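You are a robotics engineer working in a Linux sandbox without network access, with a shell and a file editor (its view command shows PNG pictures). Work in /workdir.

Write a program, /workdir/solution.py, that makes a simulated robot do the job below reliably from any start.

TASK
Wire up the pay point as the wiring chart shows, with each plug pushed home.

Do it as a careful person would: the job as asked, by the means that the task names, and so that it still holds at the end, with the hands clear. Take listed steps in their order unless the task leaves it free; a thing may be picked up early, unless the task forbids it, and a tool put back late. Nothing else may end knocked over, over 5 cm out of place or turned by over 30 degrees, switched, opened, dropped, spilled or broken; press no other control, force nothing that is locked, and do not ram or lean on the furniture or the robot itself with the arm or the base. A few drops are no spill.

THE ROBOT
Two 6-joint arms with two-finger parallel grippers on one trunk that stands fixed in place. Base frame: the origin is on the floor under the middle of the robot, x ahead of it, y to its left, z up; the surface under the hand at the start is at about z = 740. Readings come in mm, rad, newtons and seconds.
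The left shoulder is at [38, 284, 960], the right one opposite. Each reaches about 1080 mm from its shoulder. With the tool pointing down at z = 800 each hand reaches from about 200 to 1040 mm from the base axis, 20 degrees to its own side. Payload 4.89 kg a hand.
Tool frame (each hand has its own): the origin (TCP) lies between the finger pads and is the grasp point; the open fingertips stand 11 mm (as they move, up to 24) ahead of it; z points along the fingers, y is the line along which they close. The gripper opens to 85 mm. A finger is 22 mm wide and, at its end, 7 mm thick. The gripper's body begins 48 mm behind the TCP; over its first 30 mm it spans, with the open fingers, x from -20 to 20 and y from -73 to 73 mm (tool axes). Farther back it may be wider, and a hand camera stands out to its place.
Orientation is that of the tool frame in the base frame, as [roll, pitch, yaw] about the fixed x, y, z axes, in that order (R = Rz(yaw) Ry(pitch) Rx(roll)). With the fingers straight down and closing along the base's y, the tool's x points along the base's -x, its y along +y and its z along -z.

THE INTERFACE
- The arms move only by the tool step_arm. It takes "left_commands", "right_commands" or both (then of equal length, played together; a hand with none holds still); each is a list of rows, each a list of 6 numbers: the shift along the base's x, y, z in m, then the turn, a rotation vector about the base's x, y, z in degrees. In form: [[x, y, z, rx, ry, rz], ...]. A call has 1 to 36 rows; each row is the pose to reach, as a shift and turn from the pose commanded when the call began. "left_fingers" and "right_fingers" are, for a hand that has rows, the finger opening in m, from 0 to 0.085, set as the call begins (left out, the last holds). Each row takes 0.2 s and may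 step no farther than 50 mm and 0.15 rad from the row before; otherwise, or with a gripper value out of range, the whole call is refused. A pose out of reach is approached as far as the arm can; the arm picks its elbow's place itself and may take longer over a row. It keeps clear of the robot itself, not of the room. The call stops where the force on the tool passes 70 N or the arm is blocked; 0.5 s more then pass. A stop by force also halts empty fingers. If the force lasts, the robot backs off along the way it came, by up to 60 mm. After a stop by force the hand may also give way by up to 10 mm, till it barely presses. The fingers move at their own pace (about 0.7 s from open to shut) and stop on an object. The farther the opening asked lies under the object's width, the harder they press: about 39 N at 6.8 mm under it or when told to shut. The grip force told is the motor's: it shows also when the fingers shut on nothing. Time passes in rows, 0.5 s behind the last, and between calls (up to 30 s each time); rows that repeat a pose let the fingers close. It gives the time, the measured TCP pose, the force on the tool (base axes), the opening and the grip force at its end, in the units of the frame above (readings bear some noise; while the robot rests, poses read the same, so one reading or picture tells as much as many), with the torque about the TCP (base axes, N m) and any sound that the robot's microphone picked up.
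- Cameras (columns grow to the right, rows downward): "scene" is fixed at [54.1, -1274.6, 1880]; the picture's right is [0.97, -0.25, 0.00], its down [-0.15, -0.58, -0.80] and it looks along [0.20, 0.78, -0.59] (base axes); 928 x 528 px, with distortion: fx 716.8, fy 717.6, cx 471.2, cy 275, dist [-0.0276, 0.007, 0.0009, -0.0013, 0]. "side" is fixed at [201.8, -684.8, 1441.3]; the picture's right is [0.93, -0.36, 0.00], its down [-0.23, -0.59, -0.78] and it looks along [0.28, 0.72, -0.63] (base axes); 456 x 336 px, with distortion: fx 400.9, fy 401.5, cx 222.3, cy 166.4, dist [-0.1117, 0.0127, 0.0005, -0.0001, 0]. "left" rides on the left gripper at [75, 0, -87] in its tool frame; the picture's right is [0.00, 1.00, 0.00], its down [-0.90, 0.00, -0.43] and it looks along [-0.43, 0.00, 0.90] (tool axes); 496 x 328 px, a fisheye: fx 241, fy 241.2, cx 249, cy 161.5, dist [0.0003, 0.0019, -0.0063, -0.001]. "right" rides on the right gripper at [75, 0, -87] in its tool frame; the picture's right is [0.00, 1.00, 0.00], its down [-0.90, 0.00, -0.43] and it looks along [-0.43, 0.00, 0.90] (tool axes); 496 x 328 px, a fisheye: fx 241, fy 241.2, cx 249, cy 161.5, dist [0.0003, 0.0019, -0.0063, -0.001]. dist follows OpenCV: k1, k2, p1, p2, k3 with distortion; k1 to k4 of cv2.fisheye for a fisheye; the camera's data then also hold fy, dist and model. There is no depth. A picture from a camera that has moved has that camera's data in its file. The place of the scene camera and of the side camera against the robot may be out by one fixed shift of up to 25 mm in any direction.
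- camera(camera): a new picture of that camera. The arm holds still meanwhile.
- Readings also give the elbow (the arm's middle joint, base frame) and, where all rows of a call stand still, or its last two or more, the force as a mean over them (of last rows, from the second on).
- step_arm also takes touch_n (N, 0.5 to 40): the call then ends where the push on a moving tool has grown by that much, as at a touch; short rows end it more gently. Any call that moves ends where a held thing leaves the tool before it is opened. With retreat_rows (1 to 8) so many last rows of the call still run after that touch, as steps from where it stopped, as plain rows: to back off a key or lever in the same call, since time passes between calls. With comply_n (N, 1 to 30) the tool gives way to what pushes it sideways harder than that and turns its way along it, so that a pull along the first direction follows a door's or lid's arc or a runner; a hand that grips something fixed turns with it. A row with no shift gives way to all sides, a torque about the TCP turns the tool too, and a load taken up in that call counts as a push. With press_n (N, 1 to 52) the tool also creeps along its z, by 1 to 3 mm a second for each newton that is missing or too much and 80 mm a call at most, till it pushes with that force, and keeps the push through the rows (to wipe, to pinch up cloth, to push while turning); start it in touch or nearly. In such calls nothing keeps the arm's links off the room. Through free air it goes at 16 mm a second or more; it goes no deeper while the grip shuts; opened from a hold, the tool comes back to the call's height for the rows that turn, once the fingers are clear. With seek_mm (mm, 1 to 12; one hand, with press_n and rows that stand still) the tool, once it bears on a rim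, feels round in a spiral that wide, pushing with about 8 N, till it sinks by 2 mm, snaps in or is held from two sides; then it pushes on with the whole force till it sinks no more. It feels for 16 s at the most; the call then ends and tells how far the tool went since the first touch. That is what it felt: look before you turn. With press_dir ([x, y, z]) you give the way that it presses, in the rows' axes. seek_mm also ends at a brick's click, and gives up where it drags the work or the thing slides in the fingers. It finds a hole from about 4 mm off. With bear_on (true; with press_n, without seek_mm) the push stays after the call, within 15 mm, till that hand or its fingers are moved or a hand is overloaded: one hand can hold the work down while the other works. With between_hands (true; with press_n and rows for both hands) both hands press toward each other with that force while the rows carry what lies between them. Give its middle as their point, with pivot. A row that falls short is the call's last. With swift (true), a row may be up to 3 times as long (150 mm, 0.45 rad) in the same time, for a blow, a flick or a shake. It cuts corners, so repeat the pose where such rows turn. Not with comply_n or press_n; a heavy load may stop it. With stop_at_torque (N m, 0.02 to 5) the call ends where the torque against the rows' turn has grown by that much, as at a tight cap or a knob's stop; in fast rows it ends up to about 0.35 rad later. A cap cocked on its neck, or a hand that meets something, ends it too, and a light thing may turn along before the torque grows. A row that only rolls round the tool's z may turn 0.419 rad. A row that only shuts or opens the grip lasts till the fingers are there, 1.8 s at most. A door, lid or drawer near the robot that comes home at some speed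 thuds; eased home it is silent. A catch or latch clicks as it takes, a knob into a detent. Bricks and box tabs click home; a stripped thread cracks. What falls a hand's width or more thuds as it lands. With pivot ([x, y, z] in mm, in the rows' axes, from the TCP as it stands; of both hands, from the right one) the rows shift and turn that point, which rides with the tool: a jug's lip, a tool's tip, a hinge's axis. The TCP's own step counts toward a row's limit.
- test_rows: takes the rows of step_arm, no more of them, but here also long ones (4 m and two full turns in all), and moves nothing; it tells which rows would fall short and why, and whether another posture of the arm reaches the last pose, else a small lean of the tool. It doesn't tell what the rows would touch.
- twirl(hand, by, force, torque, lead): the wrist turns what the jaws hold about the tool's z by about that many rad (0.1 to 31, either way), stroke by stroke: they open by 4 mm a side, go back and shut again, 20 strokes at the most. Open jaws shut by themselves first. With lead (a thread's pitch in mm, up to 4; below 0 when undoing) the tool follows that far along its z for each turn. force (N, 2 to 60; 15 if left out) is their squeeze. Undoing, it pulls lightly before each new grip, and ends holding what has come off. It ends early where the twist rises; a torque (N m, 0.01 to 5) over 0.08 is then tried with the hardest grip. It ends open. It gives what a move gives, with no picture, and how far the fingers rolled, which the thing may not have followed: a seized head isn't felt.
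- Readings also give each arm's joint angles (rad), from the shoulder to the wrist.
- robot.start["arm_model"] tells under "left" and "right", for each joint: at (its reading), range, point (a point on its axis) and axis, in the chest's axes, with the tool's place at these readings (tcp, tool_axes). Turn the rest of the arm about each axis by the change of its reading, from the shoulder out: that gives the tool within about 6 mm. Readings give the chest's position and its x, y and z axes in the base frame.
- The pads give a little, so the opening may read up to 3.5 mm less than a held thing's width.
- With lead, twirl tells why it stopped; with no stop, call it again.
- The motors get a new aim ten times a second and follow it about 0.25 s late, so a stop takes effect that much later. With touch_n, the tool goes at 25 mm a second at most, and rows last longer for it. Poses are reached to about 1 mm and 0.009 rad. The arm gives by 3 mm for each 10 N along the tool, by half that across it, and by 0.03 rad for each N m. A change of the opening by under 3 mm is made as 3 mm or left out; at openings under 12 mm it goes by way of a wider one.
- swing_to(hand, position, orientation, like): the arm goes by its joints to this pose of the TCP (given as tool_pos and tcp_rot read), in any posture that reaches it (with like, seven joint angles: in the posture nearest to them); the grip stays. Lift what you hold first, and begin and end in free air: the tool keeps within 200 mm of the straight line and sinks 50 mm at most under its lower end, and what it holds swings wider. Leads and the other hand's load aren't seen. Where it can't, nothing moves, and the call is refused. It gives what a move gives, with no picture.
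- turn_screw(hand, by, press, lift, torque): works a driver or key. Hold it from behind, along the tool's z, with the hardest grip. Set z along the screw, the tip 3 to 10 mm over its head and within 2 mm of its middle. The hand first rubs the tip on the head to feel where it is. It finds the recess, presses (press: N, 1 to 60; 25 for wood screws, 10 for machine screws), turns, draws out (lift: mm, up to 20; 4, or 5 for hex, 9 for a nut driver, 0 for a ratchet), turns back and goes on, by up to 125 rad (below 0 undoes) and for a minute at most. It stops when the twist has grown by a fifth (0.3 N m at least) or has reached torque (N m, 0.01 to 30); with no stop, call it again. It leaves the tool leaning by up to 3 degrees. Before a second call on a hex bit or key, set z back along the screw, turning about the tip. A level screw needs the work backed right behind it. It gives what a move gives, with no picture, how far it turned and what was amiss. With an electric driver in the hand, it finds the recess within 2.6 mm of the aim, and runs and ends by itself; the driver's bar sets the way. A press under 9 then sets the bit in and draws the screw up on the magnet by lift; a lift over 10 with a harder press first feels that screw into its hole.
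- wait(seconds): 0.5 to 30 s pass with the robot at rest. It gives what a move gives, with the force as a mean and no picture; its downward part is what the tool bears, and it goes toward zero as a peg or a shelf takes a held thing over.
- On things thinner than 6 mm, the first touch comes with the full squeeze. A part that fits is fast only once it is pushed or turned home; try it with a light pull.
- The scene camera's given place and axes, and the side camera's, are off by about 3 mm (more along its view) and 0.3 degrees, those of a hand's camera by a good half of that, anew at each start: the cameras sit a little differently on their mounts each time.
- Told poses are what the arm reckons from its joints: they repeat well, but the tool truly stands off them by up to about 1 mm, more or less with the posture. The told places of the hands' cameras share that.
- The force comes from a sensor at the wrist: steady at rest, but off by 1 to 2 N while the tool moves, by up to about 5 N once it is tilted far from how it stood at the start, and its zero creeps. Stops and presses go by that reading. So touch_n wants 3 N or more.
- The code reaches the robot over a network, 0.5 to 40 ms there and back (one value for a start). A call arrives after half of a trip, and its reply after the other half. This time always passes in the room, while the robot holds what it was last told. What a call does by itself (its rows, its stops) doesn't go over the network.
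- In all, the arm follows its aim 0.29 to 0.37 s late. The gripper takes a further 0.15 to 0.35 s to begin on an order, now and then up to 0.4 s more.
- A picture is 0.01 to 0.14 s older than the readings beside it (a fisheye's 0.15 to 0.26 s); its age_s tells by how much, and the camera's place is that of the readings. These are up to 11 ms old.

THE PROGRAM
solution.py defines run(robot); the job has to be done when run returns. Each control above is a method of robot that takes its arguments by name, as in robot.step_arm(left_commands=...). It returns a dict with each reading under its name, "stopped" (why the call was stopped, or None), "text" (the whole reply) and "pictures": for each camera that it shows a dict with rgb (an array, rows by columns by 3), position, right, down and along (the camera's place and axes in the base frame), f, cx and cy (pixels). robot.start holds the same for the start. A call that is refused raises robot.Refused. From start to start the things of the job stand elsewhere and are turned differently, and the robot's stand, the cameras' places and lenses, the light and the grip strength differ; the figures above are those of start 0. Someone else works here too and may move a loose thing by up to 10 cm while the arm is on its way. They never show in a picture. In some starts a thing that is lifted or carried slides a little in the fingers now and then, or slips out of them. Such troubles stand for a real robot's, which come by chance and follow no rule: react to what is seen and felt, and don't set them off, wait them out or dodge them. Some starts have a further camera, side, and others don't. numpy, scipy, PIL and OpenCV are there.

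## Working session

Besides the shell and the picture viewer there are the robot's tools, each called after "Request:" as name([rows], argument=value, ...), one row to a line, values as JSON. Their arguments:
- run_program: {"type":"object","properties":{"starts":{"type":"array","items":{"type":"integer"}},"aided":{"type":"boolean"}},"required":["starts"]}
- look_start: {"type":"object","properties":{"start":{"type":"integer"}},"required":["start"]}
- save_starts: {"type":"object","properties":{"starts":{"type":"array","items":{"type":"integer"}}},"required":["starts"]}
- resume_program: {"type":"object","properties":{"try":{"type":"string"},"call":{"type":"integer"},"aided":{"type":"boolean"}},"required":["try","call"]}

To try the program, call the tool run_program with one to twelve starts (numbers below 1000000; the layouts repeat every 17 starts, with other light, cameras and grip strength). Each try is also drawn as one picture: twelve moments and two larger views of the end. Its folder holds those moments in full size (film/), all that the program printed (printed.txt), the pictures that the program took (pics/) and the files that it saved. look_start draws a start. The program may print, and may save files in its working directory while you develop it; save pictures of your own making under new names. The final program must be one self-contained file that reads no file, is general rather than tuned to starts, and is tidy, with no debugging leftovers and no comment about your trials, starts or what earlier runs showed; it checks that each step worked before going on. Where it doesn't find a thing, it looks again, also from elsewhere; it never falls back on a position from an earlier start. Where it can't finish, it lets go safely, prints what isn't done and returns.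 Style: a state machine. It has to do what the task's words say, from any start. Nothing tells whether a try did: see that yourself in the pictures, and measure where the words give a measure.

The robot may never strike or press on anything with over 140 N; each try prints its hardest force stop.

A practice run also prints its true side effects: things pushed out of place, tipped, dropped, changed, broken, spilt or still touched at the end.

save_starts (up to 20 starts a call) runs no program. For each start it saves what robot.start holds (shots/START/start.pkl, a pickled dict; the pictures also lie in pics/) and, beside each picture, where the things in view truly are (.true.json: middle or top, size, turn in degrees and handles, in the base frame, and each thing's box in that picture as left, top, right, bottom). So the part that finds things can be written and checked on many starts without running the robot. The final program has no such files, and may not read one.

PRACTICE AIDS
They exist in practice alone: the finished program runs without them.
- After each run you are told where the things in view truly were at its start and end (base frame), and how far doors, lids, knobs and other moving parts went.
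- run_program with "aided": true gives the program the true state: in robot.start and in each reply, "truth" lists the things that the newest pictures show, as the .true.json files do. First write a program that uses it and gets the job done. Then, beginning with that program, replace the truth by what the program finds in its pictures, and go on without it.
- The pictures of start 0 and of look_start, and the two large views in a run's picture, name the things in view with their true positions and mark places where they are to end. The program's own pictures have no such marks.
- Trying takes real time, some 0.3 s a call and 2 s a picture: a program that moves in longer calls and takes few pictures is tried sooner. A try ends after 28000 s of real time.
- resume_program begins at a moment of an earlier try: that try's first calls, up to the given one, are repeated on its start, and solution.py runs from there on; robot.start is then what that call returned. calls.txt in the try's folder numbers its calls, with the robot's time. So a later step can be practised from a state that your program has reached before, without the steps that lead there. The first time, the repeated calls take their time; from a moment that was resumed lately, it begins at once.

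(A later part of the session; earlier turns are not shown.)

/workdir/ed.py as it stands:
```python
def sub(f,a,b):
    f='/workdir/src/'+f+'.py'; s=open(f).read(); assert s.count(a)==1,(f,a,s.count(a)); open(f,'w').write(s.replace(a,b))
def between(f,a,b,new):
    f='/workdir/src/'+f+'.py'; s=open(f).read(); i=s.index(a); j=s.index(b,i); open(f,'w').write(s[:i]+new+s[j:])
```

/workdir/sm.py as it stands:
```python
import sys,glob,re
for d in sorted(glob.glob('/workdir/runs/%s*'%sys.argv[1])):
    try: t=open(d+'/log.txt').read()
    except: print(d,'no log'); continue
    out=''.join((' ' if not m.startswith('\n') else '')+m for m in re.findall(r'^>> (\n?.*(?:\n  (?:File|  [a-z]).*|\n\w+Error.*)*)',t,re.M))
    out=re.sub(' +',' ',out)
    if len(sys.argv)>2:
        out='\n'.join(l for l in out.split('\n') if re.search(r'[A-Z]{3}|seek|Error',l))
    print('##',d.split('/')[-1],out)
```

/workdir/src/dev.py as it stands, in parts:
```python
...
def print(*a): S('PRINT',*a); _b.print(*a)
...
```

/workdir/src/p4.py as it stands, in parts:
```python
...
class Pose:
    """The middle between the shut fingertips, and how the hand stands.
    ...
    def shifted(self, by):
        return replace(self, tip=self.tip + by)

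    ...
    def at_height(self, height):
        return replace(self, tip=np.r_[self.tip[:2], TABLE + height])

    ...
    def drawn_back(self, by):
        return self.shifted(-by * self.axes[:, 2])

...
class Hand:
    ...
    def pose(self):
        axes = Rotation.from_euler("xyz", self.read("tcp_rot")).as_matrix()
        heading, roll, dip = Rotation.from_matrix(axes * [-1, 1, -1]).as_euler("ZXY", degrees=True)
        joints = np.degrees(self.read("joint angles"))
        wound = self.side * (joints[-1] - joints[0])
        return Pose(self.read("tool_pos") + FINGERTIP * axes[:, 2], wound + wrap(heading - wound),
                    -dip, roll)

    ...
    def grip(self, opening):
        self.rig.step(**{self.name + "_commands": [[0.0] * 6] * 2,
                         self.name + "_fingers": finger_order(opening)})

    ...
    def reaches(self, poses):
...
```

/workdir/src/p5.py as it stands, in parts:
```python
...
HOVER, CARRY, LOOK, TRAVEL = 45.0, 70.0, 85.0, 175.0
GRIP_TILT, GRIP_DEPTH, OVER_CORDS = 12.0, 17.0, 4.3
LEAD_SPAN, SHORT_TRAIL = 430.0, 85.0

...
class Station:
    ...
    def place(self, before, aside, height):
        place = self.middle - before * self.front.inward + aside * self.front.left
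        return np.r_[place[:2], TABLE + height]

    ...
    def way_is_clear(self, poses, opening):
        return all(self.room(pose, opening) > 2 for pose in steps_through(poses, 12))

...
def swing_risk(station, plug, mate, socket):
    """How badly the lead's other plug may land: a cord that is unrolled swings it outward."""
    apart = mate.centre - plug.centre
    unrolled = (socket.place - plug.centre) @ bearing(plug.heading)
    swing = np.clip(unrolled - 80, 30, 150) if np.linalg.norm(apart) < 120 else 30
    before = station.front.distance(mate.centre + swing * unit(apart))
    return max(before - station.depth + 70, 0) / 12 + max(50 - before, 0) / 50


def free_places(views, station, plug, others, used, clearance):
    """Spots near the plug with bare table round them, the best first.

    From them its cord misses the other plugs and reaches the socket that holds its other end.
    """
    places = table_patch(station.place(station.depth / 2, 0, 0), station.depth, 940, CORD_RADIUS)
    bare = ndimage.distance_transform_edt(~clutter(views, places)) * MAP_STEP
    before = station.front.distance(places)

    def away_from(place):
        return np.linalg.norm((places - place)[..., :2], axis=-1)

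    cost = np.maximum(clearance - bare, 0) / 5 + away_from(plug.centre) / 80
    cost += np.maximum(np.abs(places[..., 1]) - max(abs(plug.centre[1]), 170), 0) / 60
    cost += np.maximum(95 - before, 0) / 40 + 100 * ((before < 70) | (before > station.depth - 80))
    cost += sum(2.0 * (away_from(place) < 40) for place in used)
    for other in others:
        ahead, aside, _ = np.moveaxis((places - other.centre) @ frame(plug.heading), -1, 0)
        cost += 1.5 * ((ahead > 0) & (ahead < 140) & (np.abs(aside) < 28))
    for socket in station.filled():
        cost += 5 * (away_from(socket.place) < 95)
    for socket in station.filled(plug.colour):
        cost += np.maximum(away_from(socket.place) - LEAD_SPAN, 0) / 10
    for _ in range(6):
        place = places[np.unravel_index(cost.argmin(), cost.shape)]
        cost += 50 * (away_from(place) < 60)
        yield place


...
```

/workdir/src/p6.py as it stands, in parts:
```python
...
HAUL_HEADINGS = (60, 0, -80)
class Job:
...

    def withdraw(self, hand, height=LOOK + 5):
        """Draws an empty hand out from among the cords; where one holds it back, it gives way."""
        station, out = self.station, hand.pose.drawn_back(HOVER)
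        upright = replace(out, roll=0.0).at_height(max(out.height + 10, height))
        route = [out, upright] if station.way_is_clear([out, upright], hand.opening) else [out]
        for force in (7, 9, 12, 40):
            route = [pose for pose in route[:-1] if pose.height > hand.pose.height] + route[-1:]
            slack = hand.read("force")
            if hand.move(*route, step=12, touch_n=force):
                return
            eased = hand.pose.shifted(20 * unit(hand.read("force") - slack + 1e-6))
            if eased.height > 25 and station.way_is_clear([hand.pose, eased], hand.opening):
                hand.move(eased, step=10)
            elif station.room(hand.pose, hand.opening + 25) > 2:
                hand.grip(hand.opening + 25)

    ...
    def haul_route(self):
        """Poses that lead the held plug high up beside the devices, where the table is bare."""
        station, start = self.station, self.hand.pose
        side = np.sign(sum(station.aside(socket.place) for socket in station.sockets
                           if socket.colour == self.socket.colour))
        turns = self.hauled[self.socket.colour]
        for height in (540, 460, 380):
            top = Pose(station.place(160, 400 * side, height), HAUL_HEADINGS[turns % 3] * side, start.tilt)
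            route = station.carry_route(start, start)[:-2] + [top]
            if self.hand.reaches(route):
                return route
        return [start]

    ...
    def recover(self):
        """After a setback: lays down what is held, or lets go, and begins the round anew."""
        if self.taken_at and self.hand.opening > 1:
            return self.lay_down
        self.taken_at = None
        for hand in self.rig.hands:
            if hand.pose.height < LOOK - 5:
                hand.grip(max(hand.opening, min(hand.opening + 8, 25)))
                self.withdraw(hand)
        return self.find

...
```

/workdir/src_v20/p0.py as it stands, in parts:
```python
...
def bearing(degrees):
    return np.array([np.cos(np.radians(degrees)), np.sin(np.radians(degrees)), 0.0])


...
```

Request:
run_program(starts=[0], aided=true)

```text
start 0: the program ran to its end; ended at 9 s after 463 calls; force stops 0; side effects: none; picture: runs/023_start0/film.png
truly, at the start (base frame, mm): blue lead middle [446.0, -218.0, 742.0]; blue plug middle [408.0, -76.0, 746.0], turned 26.0 degrees; blue plug middle [451.0, -55.0, 746.0], turned 26.0 degrees; white lead middle [428.0, 249.0, 743.0]; white plug middle [419.0, 99.0, 746.0], turned 172.0 degrees; white plug middle [466.0, 92.0, 746.0], turned 172.0 degrees; red lead middle [289.0, -166.0, 742.0]; red plug middle [241.0, -13.0, 747.0], turned 9.0 degrees; red plug middle [289.0, -5.0, 747.0], turned 9.0 degrees; yellow lead middle [353.0, 307.0, 742.0]; yellow plug middle [253.0, 182.0, 747.0], turned 150.0 degrees; yellow plug middle [294.0, 158.0, 747.0], turned 150.0 degrees; wiring chart middle [775.0, -30.0, 873.0], turned -82.0 degrees
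truly, at the end (base frame, mm): blue lead middle [446.0, -218.0, 742.0]; blue plug middle [408.0, -76.0, 746.0], turned 26.0 degrees; blue plug middle [451.0, -55.0, 746.0], turned 26.0 degrees; white lead middle [428.0, 249.0, 743.0]; white plug middle [419.0, 99.0, 746.0], turned 172.0 degrees; white plug middle [466.0, 92.0, 746.0], turned 172.0 degrees; red lead middle [289.0, -166.0, 742.0]; red plug middle [241.0, -13.0, 747.0], turned 9.0 degrees; red plug middle [289.0, -5.0, 747.0], turned 9.0 degrees; yellow lead middle [353.0, 307.0, 742.0]; yellow plug middle [253.0, 182.0, 747.0], turned 150.0 degrees; yellow plug middle [294.0, 158.0, 747.0], turned 150.0 degrees; wiring chart middle [775.0, -30.0, 873.0], turned -82.0 degrees
```

```bash
cd /workdir && python - <<'E'
import pickle
o=pickle.load(open('runs/023_start0/reach.pkl','rb'))
for t in (0,12,24):
    print('tilt',t,'  (headings -150..150)'); print('     '+' '.join('%11d'%y for y in range(440,-561,-100)))
    for x in (500,450,400,360,320,280,240): print('%4d '%x+' '.join(o[t,x,y] for y in range(440,-561,-100)))
E
```

```text
tilt 0   (headings -150..150)
             440         340         240         140          40         -60        -160        -260        -360        -460        -560
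 500 xxxxxxxxxxx x.......... x.......... x.......... x.......... ........... ........... ........... ........... ........... ..........x
 450 xxxxxxxxxxx x.......... x.......... x.......... x.......... x.......... ........... ........... ........... ........... ..........x
 400 xxxxxxxxxxx x.......... x.......... x.......... x.......... x.......... ........... ........... ........... ..........x ..........x
 360 xx......... xx......... x.......... x.......... x.......... x.......... ........... ........... ........... ..........x ..........x
 320 xx......... xxxxxxxxxxx xx......... x.......... x.......... x.......... ........... ........... xxxxxxxxxxx xxxxxxxxxxx ..........x
 280 xxxxxxxxxxx xxxxxxxxxxx xxxxxx..... x.......... x.......... x.......... x.......... xxxxxxxxxxx xxxxxxxxxxx xxxxxxxxxxx xxxxxxxxxxx
 240 xxxxxxxxxxx xxxxxxxxxxx xxxxxxxxxxx xx......... x.......... x.......... x.......... xxxxxxxxxxx xxxxxxxxxxx xxxxxxxxxxx xxxxxxxxxxx
tilt 12   (headings -150..150)
             440         340         240         140          40         -60        -160        -260        -360        -460        -560
 500 xxxxxxx..xx xxx........ x.......... x.......... x.......... ........... ........... ........... ........... ........... ..........x
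 450 xxxxxx....x x.......... x.......... x.......... x.......... x.......... ........... ........... ........... ........... ..........x
 400 xxxxx...... x.......... x.......... x.......... x.......... x.......... ........... ........... ........... ..........x ..........x
 360 xxxxxxx.... xx......... x.......... x.......... x.......... x.......... ........... ........... ....xxxxxxx xxxxxxx...x ....x.....x
 320 xxxxxxxxxxx xxxxxxxxxxx xx.xx...... x.......... x.......... x.......... ........... .....xxxxxx xxxxxxxxxxx xxxxxxxxxxx xxxxxxx...x
 280 xxxxxxxxxxx xxxxxxxxxxx xxxxxxxx... x.......... x.......... x.......... x.......... ...xxxxxxxx xxxxxxxxxxx xxxxxxxxxxx xxxxxxxx.xx
 240 xxxxxxxxxxx xxxxxxxxxxx xxxxxxxxxxx xx......... x.......... x.......... x.....xxx.. ..xxxxxxxxx xxxxxxxxxxx xxxxxxxxxxx xxxxxxxxxxx
tilt 24   (headings -150..150)
             440         340         240         140          40         -60        -160        -260        -360        -460        -560
 500 xxxxxx....x xxxx....... x.......... x.......... x.......... ........... ........... ........... ........... ........... ..........x
 450 xxxxxx....x xxx........ x.......... x.......... x.......... x.......... ........... ........... ........... ..........x ..........x
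 400 xxxxxxxxxxx xxx.xx..... x.......... x.......... x.......... x.......... ........... ......x.... ...xxxxxxxx xxxxxxxx..x xxxxxx....x
 360 xxxxxxxxxxx xxxxxxxx... x...xx..... x.......... x.......... x.......... ........... ....xxxxxxx .xxxxxxxxxx xxxxxxxxxxx xxxxxxx...x
 320 xxxxxxxxxxx xxxxxxxxxxx xxxxxxx.... x.......... x.......... x.......... ......xxxxx ...xxxxxxxx xxxxxxxxxxx xxxxxxxxxxx xxxxxxxx.xx
 280 xxxxxxxxxxx xxxxxxxxxxx xxxxxxxxxxx xxxxx...... x.......... x.......... x.....xxxxx ..xxxxxxxxx xxxxxxxxxxx xxxxxxxxxxx xxxxxxxx.xx
 240 xxxxxxxxxxx xxxxxxxxxxx xxxxxxxxxxx xxxxx..x... x..x...x... x..x...x... x..x.xxxxxx .xxxxxxxxxx xxxxxxxxxxx xxxxxxxxxxx xxxxxxxxxxx
```

```bash
cd /workdir && python - <<'E'
from ed import *
sub('p5','LEAD_SPAN, SHORT_TRAIL = 430.0, 85.0','''LEAD_SPAN, SHORT_TRAIL = 430.0, 65.0


def cramped(places):
    """How far places lie within the zones before the shoulders in which an arm can't work."""
    return np.maximum(400 - places[..., 0], 0) * np.clip((np.abs(places[..., 1]) - 170) / 80, 0, 1)''')
sub('p5','''    cost += np.maximum(np.abs(places[..., 1]) - max(abs(plug.centre[1]), 170), 0) / 60
''','''    cost += cramped(places) / 15
''')
sub('p5','''    return max(before - station.depth + 70, 0) / 12 + max(50 - before, 0) / 50''','''    return max(before - station.depth + 64, 0) / 12 + max(50 - before, 0) / 50''')
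between('p6','    def withdraw','        for force in (7, 9, 12, 40):','''    def way_out(self, hand, height):
        """Poses that lead a hand up to this height, if possible back along its fingers."""
        start = hand.pose
        out, level = start.drawn_back(HOVER), Pose(start.tip + HOVER * Z, start.heading)
        for first in (out, level, *(level.shifted(50 * bearing(way)) for way in (0, 90, -90, 180))):
            route = [first, replace(first, roll=0.0).at_height(max(first.height + 10, height))]
            if self.station.way_is_clear([start] * (first is not out) + route,
                                         hand.opening) and hand.reaches(route):
                return route
        return [out]

    def withdraw(self, hand, height):
        """Draws an empty hand out from among the cords; where one holds it back, it gives way."""
        station, route = self.station, self.way_out(hand, height)
''')
sub('p6','''            if hand.pose.height < LOOK - 5:
                hand.grip(max(hand.opening, min(hand.opening + 8, 25)))
                self.withdraw(hand)''','''            if hand.pose.height < TRAVEL - 5:
                hand.grip(max(hand.opening, min(hand.opening + 8, 25)))
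                self.withdraw(hand, TRAVEL)''')
sub('p6','''        turns = self.hauled[self.socket.colour]
        for height in (540, 460, 380):
            top = Pose(station.place(160, 400 * side, height), HAUL_HEADINGS[turns % 3] * side, start.tilt)
''','''        foot = station.place(130, 420 * side, 0)
        top = Pose(foot + X * cramped(foot - 25 * X), HAUL_HEADINGS[self.hauled[self.socket.colour] % 3] * side,
                   start.tilt)
        for height in (540, 460, 380):
''')
sub('p6','[:-2] + [top]','[:-2] + [top.at_height(height)]')
E
./build.sh; sed -n '/def haul_route/,/def unplug/p' src/p6.py; python t13.py 020_start25:175 020_start29:195 020_start21:282 020_start33:278
```

```text
    def haul_route(self):
        """Poses that lead the held plug high up beside the devices, where the table is bare."""
        station, start = self.station, self.hand.pose
        side = np.sign(sum(station.aside(socket.place) for socket in station.sockets
                           if socket.colour == self.socket.colour))
        foot = station.place(130, 420 * side, 0)
        top = Pose(foot + X * cramped(foot - 25 * X), HAUL_HEADINGS[self.hauled[self.socket.colour] % 3] * side,
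                   start.tilt)
        for height in (540, 460, 380):
            route = station.carry_route(start, start)[:-2] + [top.at_height(height)]
            if self.hand.reaches(route):
                return route
        return [start]

    def unplug(self, hand):
020_start25:175 0.3s 0.67 32 ready 0 ['P5.1/50', 'P5.1/50', 'P5.6/50', 'P5.6/50']
020_start29:195 0.4s 0.74 172 ready 0 ['P4.1/50', 'P4.1/50', 'P4.1/50', 'P4.2/50']
020_start21:282 0.4s 0.89 130 ready 0 ['P5.0/30', 'P5.0/20', 'P5.1/40', 'P5.1/49']
020_start33:278 0.3s 0.77 72 ready 0 ['P4.3/50', 'P4.4/50', 'P4.6/50', 'P4.3/50']
```

Request:
run_program(starts=[34,39,40,41,42,43,45,46,47,48,49,50], aided=true)

```text
start 34: the program ran to its end; ended at 1007 s after 515 calls; force stops 0; side effects: none; picture: runs/024_start34/film.png
truly, at the start (base frame, mm): blue lead middle [446.0, -218.0, 742.0]; blue plug middle [408.0, -76.0, 746.0], turned 26.0 degrees; blue plug middle [451.0, -56.0, 746.0], turned 26.0 degrees; white lead middle [428.0, 249.0, 743.0]; white plug middle [419.0, 99.0, 746.0], turned 172.0 degrees; white plug middle [466.0, 92.0, 746.0], turned 172.0 degrees; red lead middle [289.0, -166.0, 742.0]; red plug middle [241.0, -13.0, 747.0], turned 9.0 degrees; red plug middle [289.0, -6.0, 747.0], turned 9.0 degrees; yellow lead middle [353.0, 307.0, 742.0]; yellow plug middle [253.0, 182.0, 747.0], turned 150.0 degrees; yellow plug middle [294.0, 158.0, 747.0], turned 150.0 degrees; wiring chart middle [775.0, -30.0, 873.0], turned -82.0 degrees
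truly, at the end (base frame, mm): blue lead middle [408.0, -66.0, 768.0]; blue plug middle [483.0, 66.0, 782.0], turned -90.0 degrees; blue plug middle [483.0, -185.0, 782.0], turned -91.0 degrees; white lead middle [384.0, 171.0, 752.0]; white plug middle [483.0, 22.0, 781.0], turned -90.0 degrees; white plug middle [483.0, 180.0, 782.0], turned -90.0 degrees; red lead middle [392.0, 91.0, 762.0]; red plug middle [485.0, 315.0, 782.0], turned -89.0 degrees; red plug middle [485.0, -22.0, 782.0], turned -89.0 degrees; yellow lead middle [389.0, -155.0, 770.0]; yellow plug middle [485.0, -66.0, 781.0], turned -90.0 degrees; yellow plug middle [485.0, -319.0, 782.0], turned -92.0 degrees
Setback: a finger met something beside the white plug
Setback: a finger met something beside the blue plug
Setback: a finger met something beside the blue plug
Setback: a finger met something beside the blue plug
All leads are plugged in as the chart shows.

start 39: the program ran to its end; ended at 469 s after 243 calls; force stops 0; side effects: none; picture: runs/024_start39/film.png
truly, at the start (base frame, mm): blue lead middle [343.0, -107.0, 742.0]; blue plug middle [363.0, 55.0, 746.0], turned -14.0 degrees; blue plug middle [406.0, 32.0, 746.0], turned -11.0 degrees; white lead middle [343.0, 348.0, 742.0]; white plug middle [402.0, 200.0, 746.0], turned -150.0 degrees; white plug middle [443.0, 225.0, 746.0], turned -150.0 degrees; red lead middle [376.0, -281.0, 743.0]; red plug middle [334.0, -123.0, 747.0], turned 8.0 degrees; red plug middle [387.0, -125.0, 747.0], turned 4.0 degrees; yellow lead middle [240.0, 242.0, 742.0]; yellow plug middle [253.0, 83.0, 747.0], turned -167.0 degrees; yellow plug middle [299.0, 93.0, 747.0], turned -167.0 degrees; wiring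 chart middle [768.0, 6.0, 873.0], turned -89.0 degrees
truly, at the end (base frame, mm): blue lead middle [356.0, 27.0, 757.0]; blue plug middle [483.0, 116.0, 782.0], turned -90.0 degrees; blue plug middle [483.0, -134.0, 782.0], turned -92.0 degrees; white lead middle [333.0, 158.0, 754.0]; white plug middle [483.0, 72.0, 782.0], turned -90.0 degrees; white plug middle [483.0, 230.0, 782.0], turned -90.0 degrees; red lead middle [379.0, 146.0, 763.0]; red plug middle [485.0, 365.0, 781.0], turned -90.0 degrees; red plug middle [485.0, 28.0, 782.0], turned -89.0 degrees; yellow lead middle [351.0, -107.0, 757.0]; yellow plug middle [485.0, -270.0, 782.0], turned -90.0 degrees; yellow plug middle [485.0, -16.0, 782.0], turned -90.0 degrees
All leads are plugged in as the chart shows.

start 40: the program ran to its end; ended at 719 s after 352 calls; force stops 0; side effects: none; picture: runs/024_start40/film.png
truly, at the start (base frame, mm): blue lead middle [417.0, -157.0, 742.0]; blue plug middle [417.0, 1.0, 746.0], turned -9.0 degrees; blue plug middle [464.0, -6.0, 746.0], turned -9.0 degrees; white lead middle [367.0, 153.0, 742.0]; white plug middle [319.0, 2.0, 746.0], turned 171.0 degrees; white plug middle [367.0, -5.0, 746.0], turned 171.0 degrees; red lead middle [252.0, -240.0, 742.0]; red plug middle [243.0, -80.0, 747.0], turned -6.0 degrees; red plug middle [291.0, -85.0, 747.0], turned -6.0 degrees; yellow lead middle [305.0, 357.0, 742.0]; yellow plug middle [280.0, 199.0, 747.0], turned 179.0 degrees; yellow plug middle [328.0, 198.0, 747.0], turned 179.0 degrees; wiring chart middle [768.0, -133.0, 873.0], turned -85.0 degrees
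truly, at the end (base frame, mm): blue lead middle [358.0, -62.0, 755.0]; blue plug middle [483.0, -185.0, 782.0], turned -90.0 degrees; blue plug middle [483.0, 65.0, 782.0], turned -88.0 degrees; white lead middle [335.0, 93.0, 772.0]; white plug middle [483.0, 22.0, 782.0], turned -90.0 degrees; white plug middle [483.0, 180.0, 782.0], turned 90.0 degrees; red lead middle [378.0, 145.0, 758.0]; red plug middle [485.0, -22.0, 782.0], turned -91.0 degrees; red plug middle [485.0, 315.0, 782.0], turned -89.0 degrees; yellow lead middle [342.0, -200.0, 755.0]; yellow plug middle [485.0, -320.0, 782.0], turned -90.0 degrees; yellow plug middle [485.0, -66.0, 781.0], turned -90.0 degrees
All leads are plugged in as the chart shows.

start 41: the program ran to its end; ended at 612 s after 315 calls; force stops 0; side effects: none; picture: runs/024_start41/film.png
truly, at the start (base frame, mm): blue lead middle [338.0, -324.0, 742.0]; blue plug middle [381.0, -171.0, 746.0], turned -24.0 degrees; blue plug middle [424.0, -191.0, 746.0], turned -24.0 degrees; white lead middle [461.0, 141.0, 742.0]; white plug middle [403.0, 8.0, 746.0], turned 144.0 degrees; white plug middle [441.0, -20.0, 746.0], turned 144.0 degrees; red lead middle [416.0, -224.0, 744.0]; red plug middle [335.0, -89.0, 747.0], turned 22.0 degrees; red plug middle [380.0, -71.0, 747.0], turned 22.0 degrees; yellow lead middle [230.0, 267.0, 742.0]; yellow plug middle [253.0, 109.0, 747.0], turned -163.0 degrees; yellow plug middle [299.0, 123.0, 747.0], turned -163.0 degrees; wiring chart middle [790.0, -31.0, 873.0], turned -91.0 degrees
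truly, at the end (base frame, mm): blue lead middle [356.0, -62.0, 759.0]; blue plug middle [483.0, -185.0, 782.0], turned -90.0 degrees; blue plug middle [483.0, 66.0, 782.0], turned -90.0 degrees; white lead middle [339.0, 85.0, 755.0]; white plug middle [483.0, 22.0, 782.0], turned -90.0 degrees; white plug middle [483.0, 180.0, 782.0], turned -90.0 degrees; red lead middle [351.0, 143.0, 757.0]; red plug middle [485.0, 315.0, 782.0], turned -90.0 degrees; red plug middle [485.0, -22.0, 782.0], turned -90.0 degrees; yellow lead middle [341.0, -192.0, 755.0]; yellow plug middle [485.0, -320.0, 782.0], turned -90.0 degrees; yellow plug middle [485.0, -66.0, 782.0], turned -90.0 degrees
All leads are plugged in as the chart shows.

start 42: the program ran to its end; ended at 575 s after 340 calls; force stops 0; side effects: none; picture: runs/024_start42/film.png
truly, at the start (base frame, mm): blue lead middle [388.0, -193.0, 742.0]; blue plug middle [406.0, -35.0, 746.0], turned -15.0 degrees; blue plug middle [452.0, -48.0, 746.0], turned -15.0 degrees; white lead middle [424.0, 333.0, 742.0]; white plug middle [362.0, 199.0, 746.0], turned 146.0 degrees; white plug middle [402.0, 173.0, 746.0], turned 146.0 degrees; red lead middle [361.0, -81.0, 742.0]; red plug middle [363.0, 57.0, 747.0], turned 21.0 degrees; red plug middle [408.0, 74.0, 747.0], turned 21.0 degrees; yellow lead middle [273.0, 246.0, 742.0]; yellow plug middle [271.0, 86.0, 747.0], turned -172.0 degrees; yellow plug middle [318.0, 93.0, 747.0], turned -172.0 degrees; wiring chart middle [771.0, 57.0, 873.0], turned -84.0 degrees
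truly, at the end (base frame, mm): blue lead middle [347.0, -20.0, 754.0]; blue plug middle [483.0, 116.0, 782.0], turned -90.0 degrees; blue plug middle [483.0, -135.0, 782.0], turned -90.0 degrees; white lead middle [333.0, 157.0, 754.0]; white plug middle [483.0, 72.0, 782.0], turned -91.0 degrees; white plug middle [483.0, 230.0, 782.0], turned -90.0 degrees; red lead middle [362.0, 177.0, 756.0]; red plug middle [484.0, 365.0, 782.0], turned -89.0 degrees; red plug middle [485.0, 28.0, 782.0], turned -90.0 degrees; yellow lead middle [366.0, -88.0, 760.0]; yellow plug middle [484.0, -16.0, 781.0], turned 89.0 degrees; yellow plug middle [485.0, -270.0, 782.0], turned 90.0 degrees
Setback: the fingers shut to 3 mm at the yellow plug
All leads are plugged in as the chart shows.

start 43: the program ran to its end; ended at 1592 s after 748 calls; force stops 0; side effects: none; picture: runs/024_start43/film.png
truly, at the start (base frame, mm): blue lead middle [541.0, -289.0, 773.0]; blue plug middle [458.0, -175.0, 746.0], turned 39.0 degrees; blue plug middle [495.0, -145.0, 746.0], turned 39.0 degrees; white lead middle [452.0, 301.0, 742.0]; white plug middle [399.0, 162.0, 746.0], turned 152.0 degrees; white plug middle [442.0, 139.0, 746.0], turned 152.0 degrees; red lead middle [390.0, -281.0, 742.0]; red plug middle [336.0, -131.0, 747.0], turned 11.0 degrees; red plug middle [383.0, -121.0, 747.0], turned 11.0 degrees; yellow lead middle [359.0, 154.0, 742.0]; yellow plug middle [336.0, -5.0, 747.0], turned 180.0 degrees; yellow plug middle [384.0, -5.0, 747.0], turned 180.0 degrees; wiring chart middle [798.0, 32.0, 873.0], turned -87.0 degrees
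truly, at the end (base frame, mm): blue lead middle [447.0, -49.0, 762.0]; blue plug middle [533.0, 66.0, 782.0], turned -90.0 degrees; blue plug middle [533.0, -184.0, 782.0], turned -91.0 degrees; white lead middle [389.0, 72.0, 753.0]; white plug middle [533.0, 22.0, 781.0], turned -90.0 degrees; white plug middle [533.0, 180.0, 782.0], turned -90.0 degrees; red lead middle [405.0, 137.0, 756.0]; red plug middle [535.0, 315.0, 782.0], turned -90.0 degrees; red plug middle [535.0, -22.0, 782.0], turned -90.0 degrees; yellow lead middle [464.0, -129.0, 758.0]; yellow plug middle [535.0, -66.0, 782.0], turned -90.0 degrees; yellow plug middle [535.0, -320.0, 782.0], turned -90.0 degrees
All leads are plugged in as the chart shows.

start 45: the program ran to its end; ended at 619 s after 318 calls; force stops 0; side effects: none; picture: runs/024_start45/film.png
truly, at the start (base frame, mm): blue lead middle [381.0, -219.0, 742.0]; blue plug middle [415.0, -64.0, 746.0], turned -21.0 degrees; blue plug middle [460.0, -81.0, 746.0], turned -21.0 degrees; white lead middle [479.0, 182.0, 742.0]; white plug middle [438.0, 39.0, 746.0], turned 156.0 degrees; white plug middle [482.0, 19.0, 746.0], turned 156.0 degrees; red lead middle [254.0, -247.0, 729.0]; red plug middle [275.0, -89.0, 747.0], turned -22.0 degrees; red plug middle [323.0, -107.0, 747.0], turned -22.0 degrees; yellow lead middle [378.0, 277.0, 742.0]; yellow plug middle [317.0, 129.0, 747.0], turned 166.0 degrees; yellow plug middle [364.0, 118.0, 747.0], turned 166.0 degrees; wiring chart middle [784.0, -65.0, 873.0], turned -89.0 degrees
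truly, at the end (base frame, mm): blue lead middle [406.0, -136.0, 760.0]; blue plug middle [533.0, 16.0, 782.0], turned -89.0 degrees; blue plug middle [533.0, -235.0, 782.0], turned -90.0 degrees; white lead middle [441.0, -37.0, 761.0]; white plug middle [533.0, -28.0, 782.0], turned -90.0 degrees; white plug middle [533.0, 130.0, 782.0], turned -89.0 degrees; red lead middle [429.0, 44.0, 763.0]; red plug middle [534.0, 264.0, 782.0], turned -91.0 degrees; red plug middle [534.0, -72.0, 781.0], turned -90.0 degrees; yellow lead middle [433.0, -192.0, 765.0]; yellow plug middle [534.0, -369.0, 781.0], turned -126.0 degrees; yellow plug middle [534.0, -116.0, 782.0], turned -89.0 degrees
All leads are plugged in as the chart shows.

start 46: the program ran to its end; ended at 1043 s after 485 calls; force stops 0; side effects: none; picture: runs/024_start46/film.png
truly, at the start (base frame, mm): blue lead middle [406.0, -228.0, 742.0]; blue plug middle [357.0, -87.0, 746.0], turned 26.0 degrees; blue plug middle [400.0, -66.0, 746.0], turned 26.0 degrees; white lead middle [342.0, 229.0, 742.0]; white plug middle [316.0, 74.0, 746.0], turned 175.0 degrees; white plug middle [360.0, 70.0, 746.0], turned 178.0 degrees; red lead middle [241.0, -198.0, 742.0]; red plug middle [253.0, -38.0, 747.0], turned -13.0 degrees; red plug middle [300.0, -49.0, 747.0], turned -13.0 degrees; yellow lead middle [317.0, 297.0, 744.0]; yellow plug middle [246.0, 152.0, 747.0], turned 161.0 degrees; yellow plug middle [264.0, 151.0, 747.0], turned 157.0 degrees; wiring chart middle [750.0, 73.0, 873.0], turned -87.0 degrees
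truly, at the end (base frame, mm): blue lead middle [381.0, 0.0, 767.0]; blue plug middle [483.0, 116.0, 782.0], turned -90.0 degrees; blue plug middle [483.0, -135.0, 782.0], turned -90.0 degrees; white lead middle [331.0, 151.0, 754.0]; white plug middle [480.0, 74.0, 780.0], turned -96.0 degrees; white plug middle [483.0, 230.0, 782.0], turned -90.0 degrees; red lead middle [360.0, 177.0, 756.0]; red plug middle [485.0, 365.0, 782.0], turned -89.0 degrees; red plug middle [485.0, 28.0, 782.0], turned -90.0 degrees; yellow lead middle [356.0, -159.0, 766.0]; yellow plug middle [485.0, -270.0, 782.0], turned -90.0 degrees; yellow plug middle [485.0, -16.0, 782.0], turned 90.0 degrees
Setback: the yellow plug did not go into the yellow lead's device
Setback: the yellow plug did not go into the yellow lead's device
All leads are plugged in as the chart shows.

start 47: the program ran to its end; ended at 683 s after 323 calls; force stops 0; side effects: none; picture: runs/024_start47/film.png
truly, at the start (base frame, mm): blue lead middle [299.0, -279.0, 742.0]; blue plug middle [355.0, -128.0, 746.0], turned -27.0 degrees; blue plug middle [394.0, -156.0, 746.0], turned -29.0 degrees; white lead middle [411.0, 111.0, 743.0]; white plug middle [384.0, -23.0, 746.0], turned 148.0 degrees; white plug middle [425.0, -48.0, 746.0], turned 148.0 degrees; red lead middle [242.0, -255.0, 744.0]; red plug middle [231.0, -96.0, 747.0], turned -6.0 degrees; red plug middle [279.0, -99.0, 747.0], turned -5.0 degrees; yellow lead middle [370.0, 212.0, 742.0]; yellow plug middle [380.0, 52.0, 747.0], turned -168.0 degrees; yellow plug middle [427.0, 62.0, 747.0], turned -168.0 degrees; wiring chart middle [766.0, 105.0, 873.0], turned -89.0 degrees
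truly, at the end (base frame, mm): blue lead middle [345.0, -76.0, 755.0]; blue plug middle [483.0, 66.0, 782.0], turned -90.0 degrees; blue plug middle [483.0, -185.0, 782.0], turned -90.0 degrees; white lead middle [357.0, 45.0, 757.0]; white plug middle [483.0, 22.0, 781.0], turned -90.0 degrees; white plug middle [483.0, 180.0, 782.0], turned -90.0 degrees; red lead middle [402.0, 145.0, 765.0]; red plug middle [485.0, -22.0, 782.0], turned 90.0 degrees; red plug middle [485.0, 315.0, 782.0], turned -90.0 degrees; yellow lead middle [354.0, -147.0, 757.0]; yellow plug middle [485.0, -320.0, 782.0], turned -91.0 degrees; yellow plug middle [484.0, -65.0, 781.0], turned -91.0 degrees
All leads are plugged in as the chart shows.

start 48: the program ran to its end; ended at 760 s after 442 calls; force stops 0; side effects: none; picture: runs/024_start48/film.png
truly, at the start (base frame, mm): blue lead middle [300.0, -176.0, 743.0]; blue plug middle [374.0, -35.0, 746.0], turned -37.0 degrees; blue plug middle [412.0, -65.0, 746.0], turned -36.0 degrees; white lead middle [362.0, 256.0, 742.0]; white plug middle [384.0, 99.0, 746.0], turned -163.0 degrees; white plug middle [430.0, 112.0, 746.0], turned -163.0 degrees; red lead middle [284.0, -293.0, 743.0]; red plug middle [282.0, -133.0, 747.0], turned -12.0 degrees; red plug middle [328.0, -140.0, 747.0], turned -2.0 degrees; yellow lead middle [312.0, 148.0, 742.0]; yellow plug middle [273.0, 6.0, 747.0], turned 153.0 degrees; yellow plug middle [316.0, -16.0, 747.0], turned 153.0 degrees; wiring chart middle [763.0, 10.0, 873.0], turned -88.0 degrees
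truly, at the end (base frame, mm): blue lead middle [359.0, -60.0, 755.0]; blue plug middle [483.0, 16.0, 782.0], turned -90.0 degrees; blue plug middle [483.0, -235.0, 782.0], turned -91.0 degrees; white lead middle [343.0, 86.0, 755.0]; white plug middle [483.0, -28.0, 782.0], turned -91.0 degrees; white plug middle [483.0, 130.0, 782.0], turned -90.0 degrees; red lead middle [367.0, 60.0, 768.0]; red plug middle [485.0, 265.0, 782.0], turned -89.0 degrees; red plug middle [485.0, -72.0, 782.0], turned -90.0 degrees; yellow lead middle [344.0, -262.0, 756.0]; yellow plug middle [485.0, -370.0, 782.0], turned -91.0 degrees; yellow plug middle [485.0, -116.0, 782.0], turned -90.0 degrees
Setback: the fingers shut to 5 mm at the yellow plug
All leads are plugged in as the chart shows.

start 49: the program ran to its end; ended at 579 s after 287 calls; force stops 0; side effects: none; picture: runs/024_start49/film.png
truly, at the start (base frame, mm): blue lead middle [342.0, -156.0, 742.0]; blue plug middle [391.0, -5.0, 746.0], turned -27.0 degrees; blue plug middle [434.0, -27.0, 746.0], turned -27.0 degrees; white lead middle [386.0, 297.0, 742.0]; white plug middle [427.0, 144.0, 746.0], turned -156.0 degrees; white plug middle [471.0, 163.0, 746.0], turned -156.0 degrees; red lead middle [228.0, -114.0, 688.0]; red plug middle [273.0, 22.0, 747.0], turned 154.0 degrees; red plug middle [312.0, -15.0, 747.0], turned 141.0 degrees; yellow lead middle [314.0, 275.0, 742.0]; yellow plug middle [333.0, 116.0, 747.0], turned -165.0 degrees; yellow plug middle [379.0, 129.0, 747.0], turned -165.0 degrees; wiring chart middle [826.0, -95.0, 873.0], turned -95.0 degrees
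truly, at the end (base frame, mm): blue lead middle [394.0, -70.0, 758.0]; blue plug middle [533.0, 66.0, 782.0], turned -90.0 degrees; blue plug middle [533.0, -185.0, 782.0], turned -90.0 degrees; white lead middle [428.0, 35.0, 780.0]; white plug middle [533.0, 22.0, 782.0], turned -90.0 degrees; white plug middle [533.0, 180.0, 782.0], turned -89.0 degrees; red lead middle [460.0, 97.0, 777.0]; red plug middle [535.0, 314.0, 782.0], turned 92.0 degrees; red plug middle [535.0, -22.0, 782.0], turned -90.0 degrees; yellow lead middle [462.0, -113.0, 778.0]; yellow plug middle [535.0, -320.0, 781.0], turned 92.0 degrees; yellow plug middle [535.0, -66.0, 782.0], turned 90.0 degrees
All leads are plugged in as the chart shows.

start 50: the program ran to its end; ended at 666 s after 317 calls; force stops 0; side effects: none; picture: runs/024_start50/film.png
truly, at the start (base frame, mm): blue lead middle [470.0, -353.0, 742.0]; blue plug middle [513.0, -201.0, 746.0], turned -24.0 degrees; blue plug middle [557.0, -221.0, 746.0], turned -24.0 degrees; white lead middle [506.0, 173.0, 743.0]; white plug middle [464.0, 38.0, 746.0], turned 147.0 degrees; white plug middle [504.0, 12.0, 746.0], turned 147.0 degrees; red lead middle [402.0, -222.0, 742.0]; red plug middle [420.0, -63.0, 747.0], turned -15.0 degrees; red plug middle [467.0, -76.0, 747.0], turned -15.0 degrees; yellow lead middle [482.0, 317.0, 742.0]; yellow plug middle [440.0, 162.0, 747.0], turned 173.0 degrees; yellow plug middle [488.0, 157.0, 747.0], turned 173.0 degrees
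truly, at the end (base frame, mm): blue lead middle [441.0, -105.0, 754.0]; blue plug middle [583.0, 16.0, 782.0], turned -90.0 degrees; blue plug middle [583.0, -235.0, 781.0], turned -91.0 degrees; white lead middle [446.0, 64.0, 755.0]; white plug middle [583.0, 130.0, 782.0], turned -90.0 degrees; white plug middle [583.0, -27.0, 782.0], turned -92.0 degrees; red lead middle [464.0, 75.0, 759.0]; red plug middle [585.0, 265.0, 782.0], turned -90.0 degrees; red plug middle [585.0, -72.0, 782.0], turned -90.0 degrees; yellow lead middle [440.0, -246.0, 756.0]; yellow plug middle [585.0, -370.0, 782.0], turned -90.0 degrees; yellow plug middle [585.0, -116.0, 782.0], turned -90.0 degrees
All leads are plugged in as the chart shows.
```

```bash
cd /workdir; python sq.py 024 | sed -E 's/#[0-9]+//g'; python sm.py 024_start46 | cut -c1-250 | sed -n '2,7p'; python sm.py 024_start46 | tail -12 | cut -c1-330
```

```text
024_start34 wB bB bH wP!met w+3 bR!met bH!met bB!met bP w+ bB^ b+ r+ r+ b+ yP^ yH y+ yB^ yR^+ END t1007 real1497
024_start39 y+ yR^+ w+3 w+ b+ b+ r+ r+ END t469 real770
024_start40 bB b+ bR^+ y+ rP^ rR^+ r+ yP yR^+ w+ wN+!POP!HAUL w+ END t719 real1162
024_start41 y+ y+ w+2 wB w+ r+ r+ bP^ b+ bP^ bR^+3 END t612 real934
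024_start42 r+ r+ b+3 b+ w+ w+ yH!shut yP^ yR^+ yR^+ END t575 real1117
024_start43 bB b+ bB!edge bB!edge bR^ bR^ bR^ bN^+!POP!HAUL r+ r+ bB!edge bB!edge bB!edge bR^ bR^ bN^+!POP!HAUL bB!edge bB!edge bB!edge yP^ w+ w+ yP bN^+!POP!HAUL b+ y+ y+ END t1592 real2438
024_start45 rR^+ rR^+ w+ w+ b+ b+ yP^ yH^ yP yR^+3 yR^+ END t619 real1092
024_start46 r+ r+ b+ b+ wP wR^+ wP w+8!POP yP^!REPLUG b+3 y!FAIL y+ yP yN!FAIL!POP!HAUL y+ yR^+ END t1043 real1782
024_start47 w+ w+ yR^+ yP yR^+3 b+ b+ rP^ r+ rN+!POP!HAUL r+ END t683 real1227
024_start48 b+ b+ w+ w+ r+ rP r+ yP^ yP yB!shut yP^ yP^ yH yR^+3 yP y+ END t760 real1177
024_start49 rR^+ w+ w+ bR^+ b+ r+ yP^ y+ yB yR^+ END t579 real1083
024_start50 b+2 b+ wP w+ wR^+ y+ yR^+ rP^ r+ rN+!POP!HAUL r+ END t666 real1183
#16 t20 red (252,-37,80) 1.3 ->dev 0.86 err(-0.6,-0.7,0.0) 0 pitch0 L ready d15 o30 (77,12,0) c0.5 w13.5 z2.1 inhand(1.0,0.3,-0.0) 0,2 ins 30* z0,1
#44 t82 red (395,16,-20) 1.4 ->hub 0.88 err(0.5,-0.5,0.0) -0 pitch0 L ready d15 o30 (-20,12,0) c0.5 w13.5 z2.0 inhand(0.2,-0.3,-0.2) 0,0 ins 30* z0,1
#70 t127 blue (398,-64,110) 1.3 ->dev 0.90 err(-0.4,0.8,0.0) -0 pitch0 R ready d16 o33 (116,12,0) c0.5 w16.8 z1.8 inhand(1.9,0.5,-0.2) 1,0 ins 30* z0,0
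#98 t176 blue (353,-86,120) 1.3 ->hub 0.90 err(-0.9,0.5,-0.0) 0 pitch0 L ready d16 o33 (116,12,0) c0.5 w16.8 z2.0 inhand(1.8,0.0,-0.4) 0,3 ins 30* z-1,2
#125 t230 white (359,67,-90) 1.1 ->dev 0.86 err(0.9,0.4,-0.0) -0 pitch0 L PINCH d71 o20 (88,0,0) c2.4 back w3.3 z-0.7 LAY (360,68) (354,11) at (356,68,2,88,0,0) w3.3
#148 t282 white (354,13,-90) 1.4 ->dev 0.84 RAISED(2.8,-13.3) err(0.2,-0.5,-0.9) 1 pitch-14 L ready d15 o33 (-91,12,0) c0.5 w16.8 z1.8 inhand(-0.6,0.5,0.8) 0,-1 ins 30* z0,0
#148 t282 white (354,13,-90) 1.4 ->dev 0.84 RAISED(2.8,-13.3) err(0.2,-0.5,-0.9) 1 pitch-14 L ready d15 o33 (-91,12,0) c0.5 w16.8 z1.8 inhand(-0.6,0.5,0.8) 0,-1 ins 30* z0,0
#175 t334 white (326,70,-80) 1.1 ->hub 0.81 err(1.4,-0.5,-0.0) -0 pitch0 L PINCH d41 o20 (-81,0,0) c2.8 back w7.9 z-0.4 LAY (326,72) (315,1) at (311,27,2,-81,0,0) w7.9
#198 t384 white (291,25,-80) 1.2 ->hub 0.86 err(0.7,-0.8,0.0) -0 pitch0 L ready d16 o33 (-80,12,0) c0.5 back w16.8 z2.0 inhand(-1.0,0.6,-0.3) 0,0 ins 30 SW SW SW SW SW SW 40* z2,-4 HEARD find #234 ['heard: pop']
#233 t450 yellow (290,142,-70) 1.2 ->hub 0.76 RAISED(4.9,0.2) err(-4.3,-6.2,4.9) 45 pitch0 L PINCH d136 o15 (82,0,6) c4.8 back tests4 w2.6 z0.7 LAY (287,146) (401,455) at (409,561,2,60,0,0) w2.0 ins r-1.8/0.86 w0.0/0.77 b28.8/0.01 w-3.8/0.83 r-2.2/0.86 b-2.7/0.90 REPLUG hub socket 1 w0.0
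#276 t532 blue (459,131,-10) 1.3 ->hub 0.90 err(-0.5,-0.3,0.0) 0 pitch0 L ready d16 o33 (-6,12,0) c0.5 w17.2 z2.0 inhand(0.0,0.7,-2.2) 0,0 ins 30 seek 30* z0,-1
#304 t595 yellow (345,460,-120) 1.2 ->dev 0.87 err(-0.6,-0.0,-0.0) 1 pitch0 L ready d15 o30 (-115,12,0) c0.5 w13.5 z2.1 inhand(0.3,0.3,2.0) -2,12 ins 30 seek 30 - z-5,11 PRINT Setback: the yellow plug did not go into the yellow lead's device LAY (457,-270) (405,-271) at (403,-271,4,0,11,0) w13.2
#338 t712 yellow (237,203,150) 1.2 ->dev 0.86 err(-2.2,0.1,0.0) 1 pitch0 L ready d13 o21 (155,12,6) c2.4 tests2 w13.5 z4.3 inhand(2.0,-0.2,-0.0) 1,0 ins 30* z0,1
#371 t787 yellow (354,-286,-120) 1.1 ->hub 0.82 err(-0.5,-0.7,0.0) -1 pitch0 R PINCH d42 o15 (62,0,0) c2.4 w7.3 z-0.7 LAY (358,-283) (401,-361) at (406,-333,2,80,0,0) w7.3
#394 t834 yellow (396,-364,-110) 1.2 ->hub 0.76 err(-1.6,-1.0,0.0) -3 pitch0 NOGRIP HEARD haul #409 ['heard: pop'] HAUL the yellow lead's device w13.2 ins 30 - z-3,-3 PRINT Setback: the yellow plug did not go into the yellow lead's device LAY (460,-271) (405,-203) at (399,-203,6,0,12,0) w13.5
#425 t938 yellow (402,-367,0) 1.2 ->dev 0.88 err(-1.3,-0.5,-0.0) -1 pitch0 R ready d15 o30 (6,12,0) c0.5 w13.5 z3.0 inhand(0.4,-0.3,0.3) 1,0 ins 30* z0,0
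#451 t985 yellow (395,-199,30) 1.3 ->hub 0.88 RAISED(1.7,-5.6) err(-1.0,-0.2,-0.3) -1 pitch-7 R ready d15 o30 (31,12,0) c0.5 w13.5 z2.1 inhand(1.3,-0.3,-0.3) 1,-1 ins 30* z0,0 ins r-1.2/0.86 w-0.2/0.78 b-2.3/0.87 w-1.2/0.81 r-2.6/0.86 y-1.7/0.85 b-2.5/0.91 y-2.6/0.88 PRINT All leads are plugged in as the chart shows.
END t1043 real1782
```

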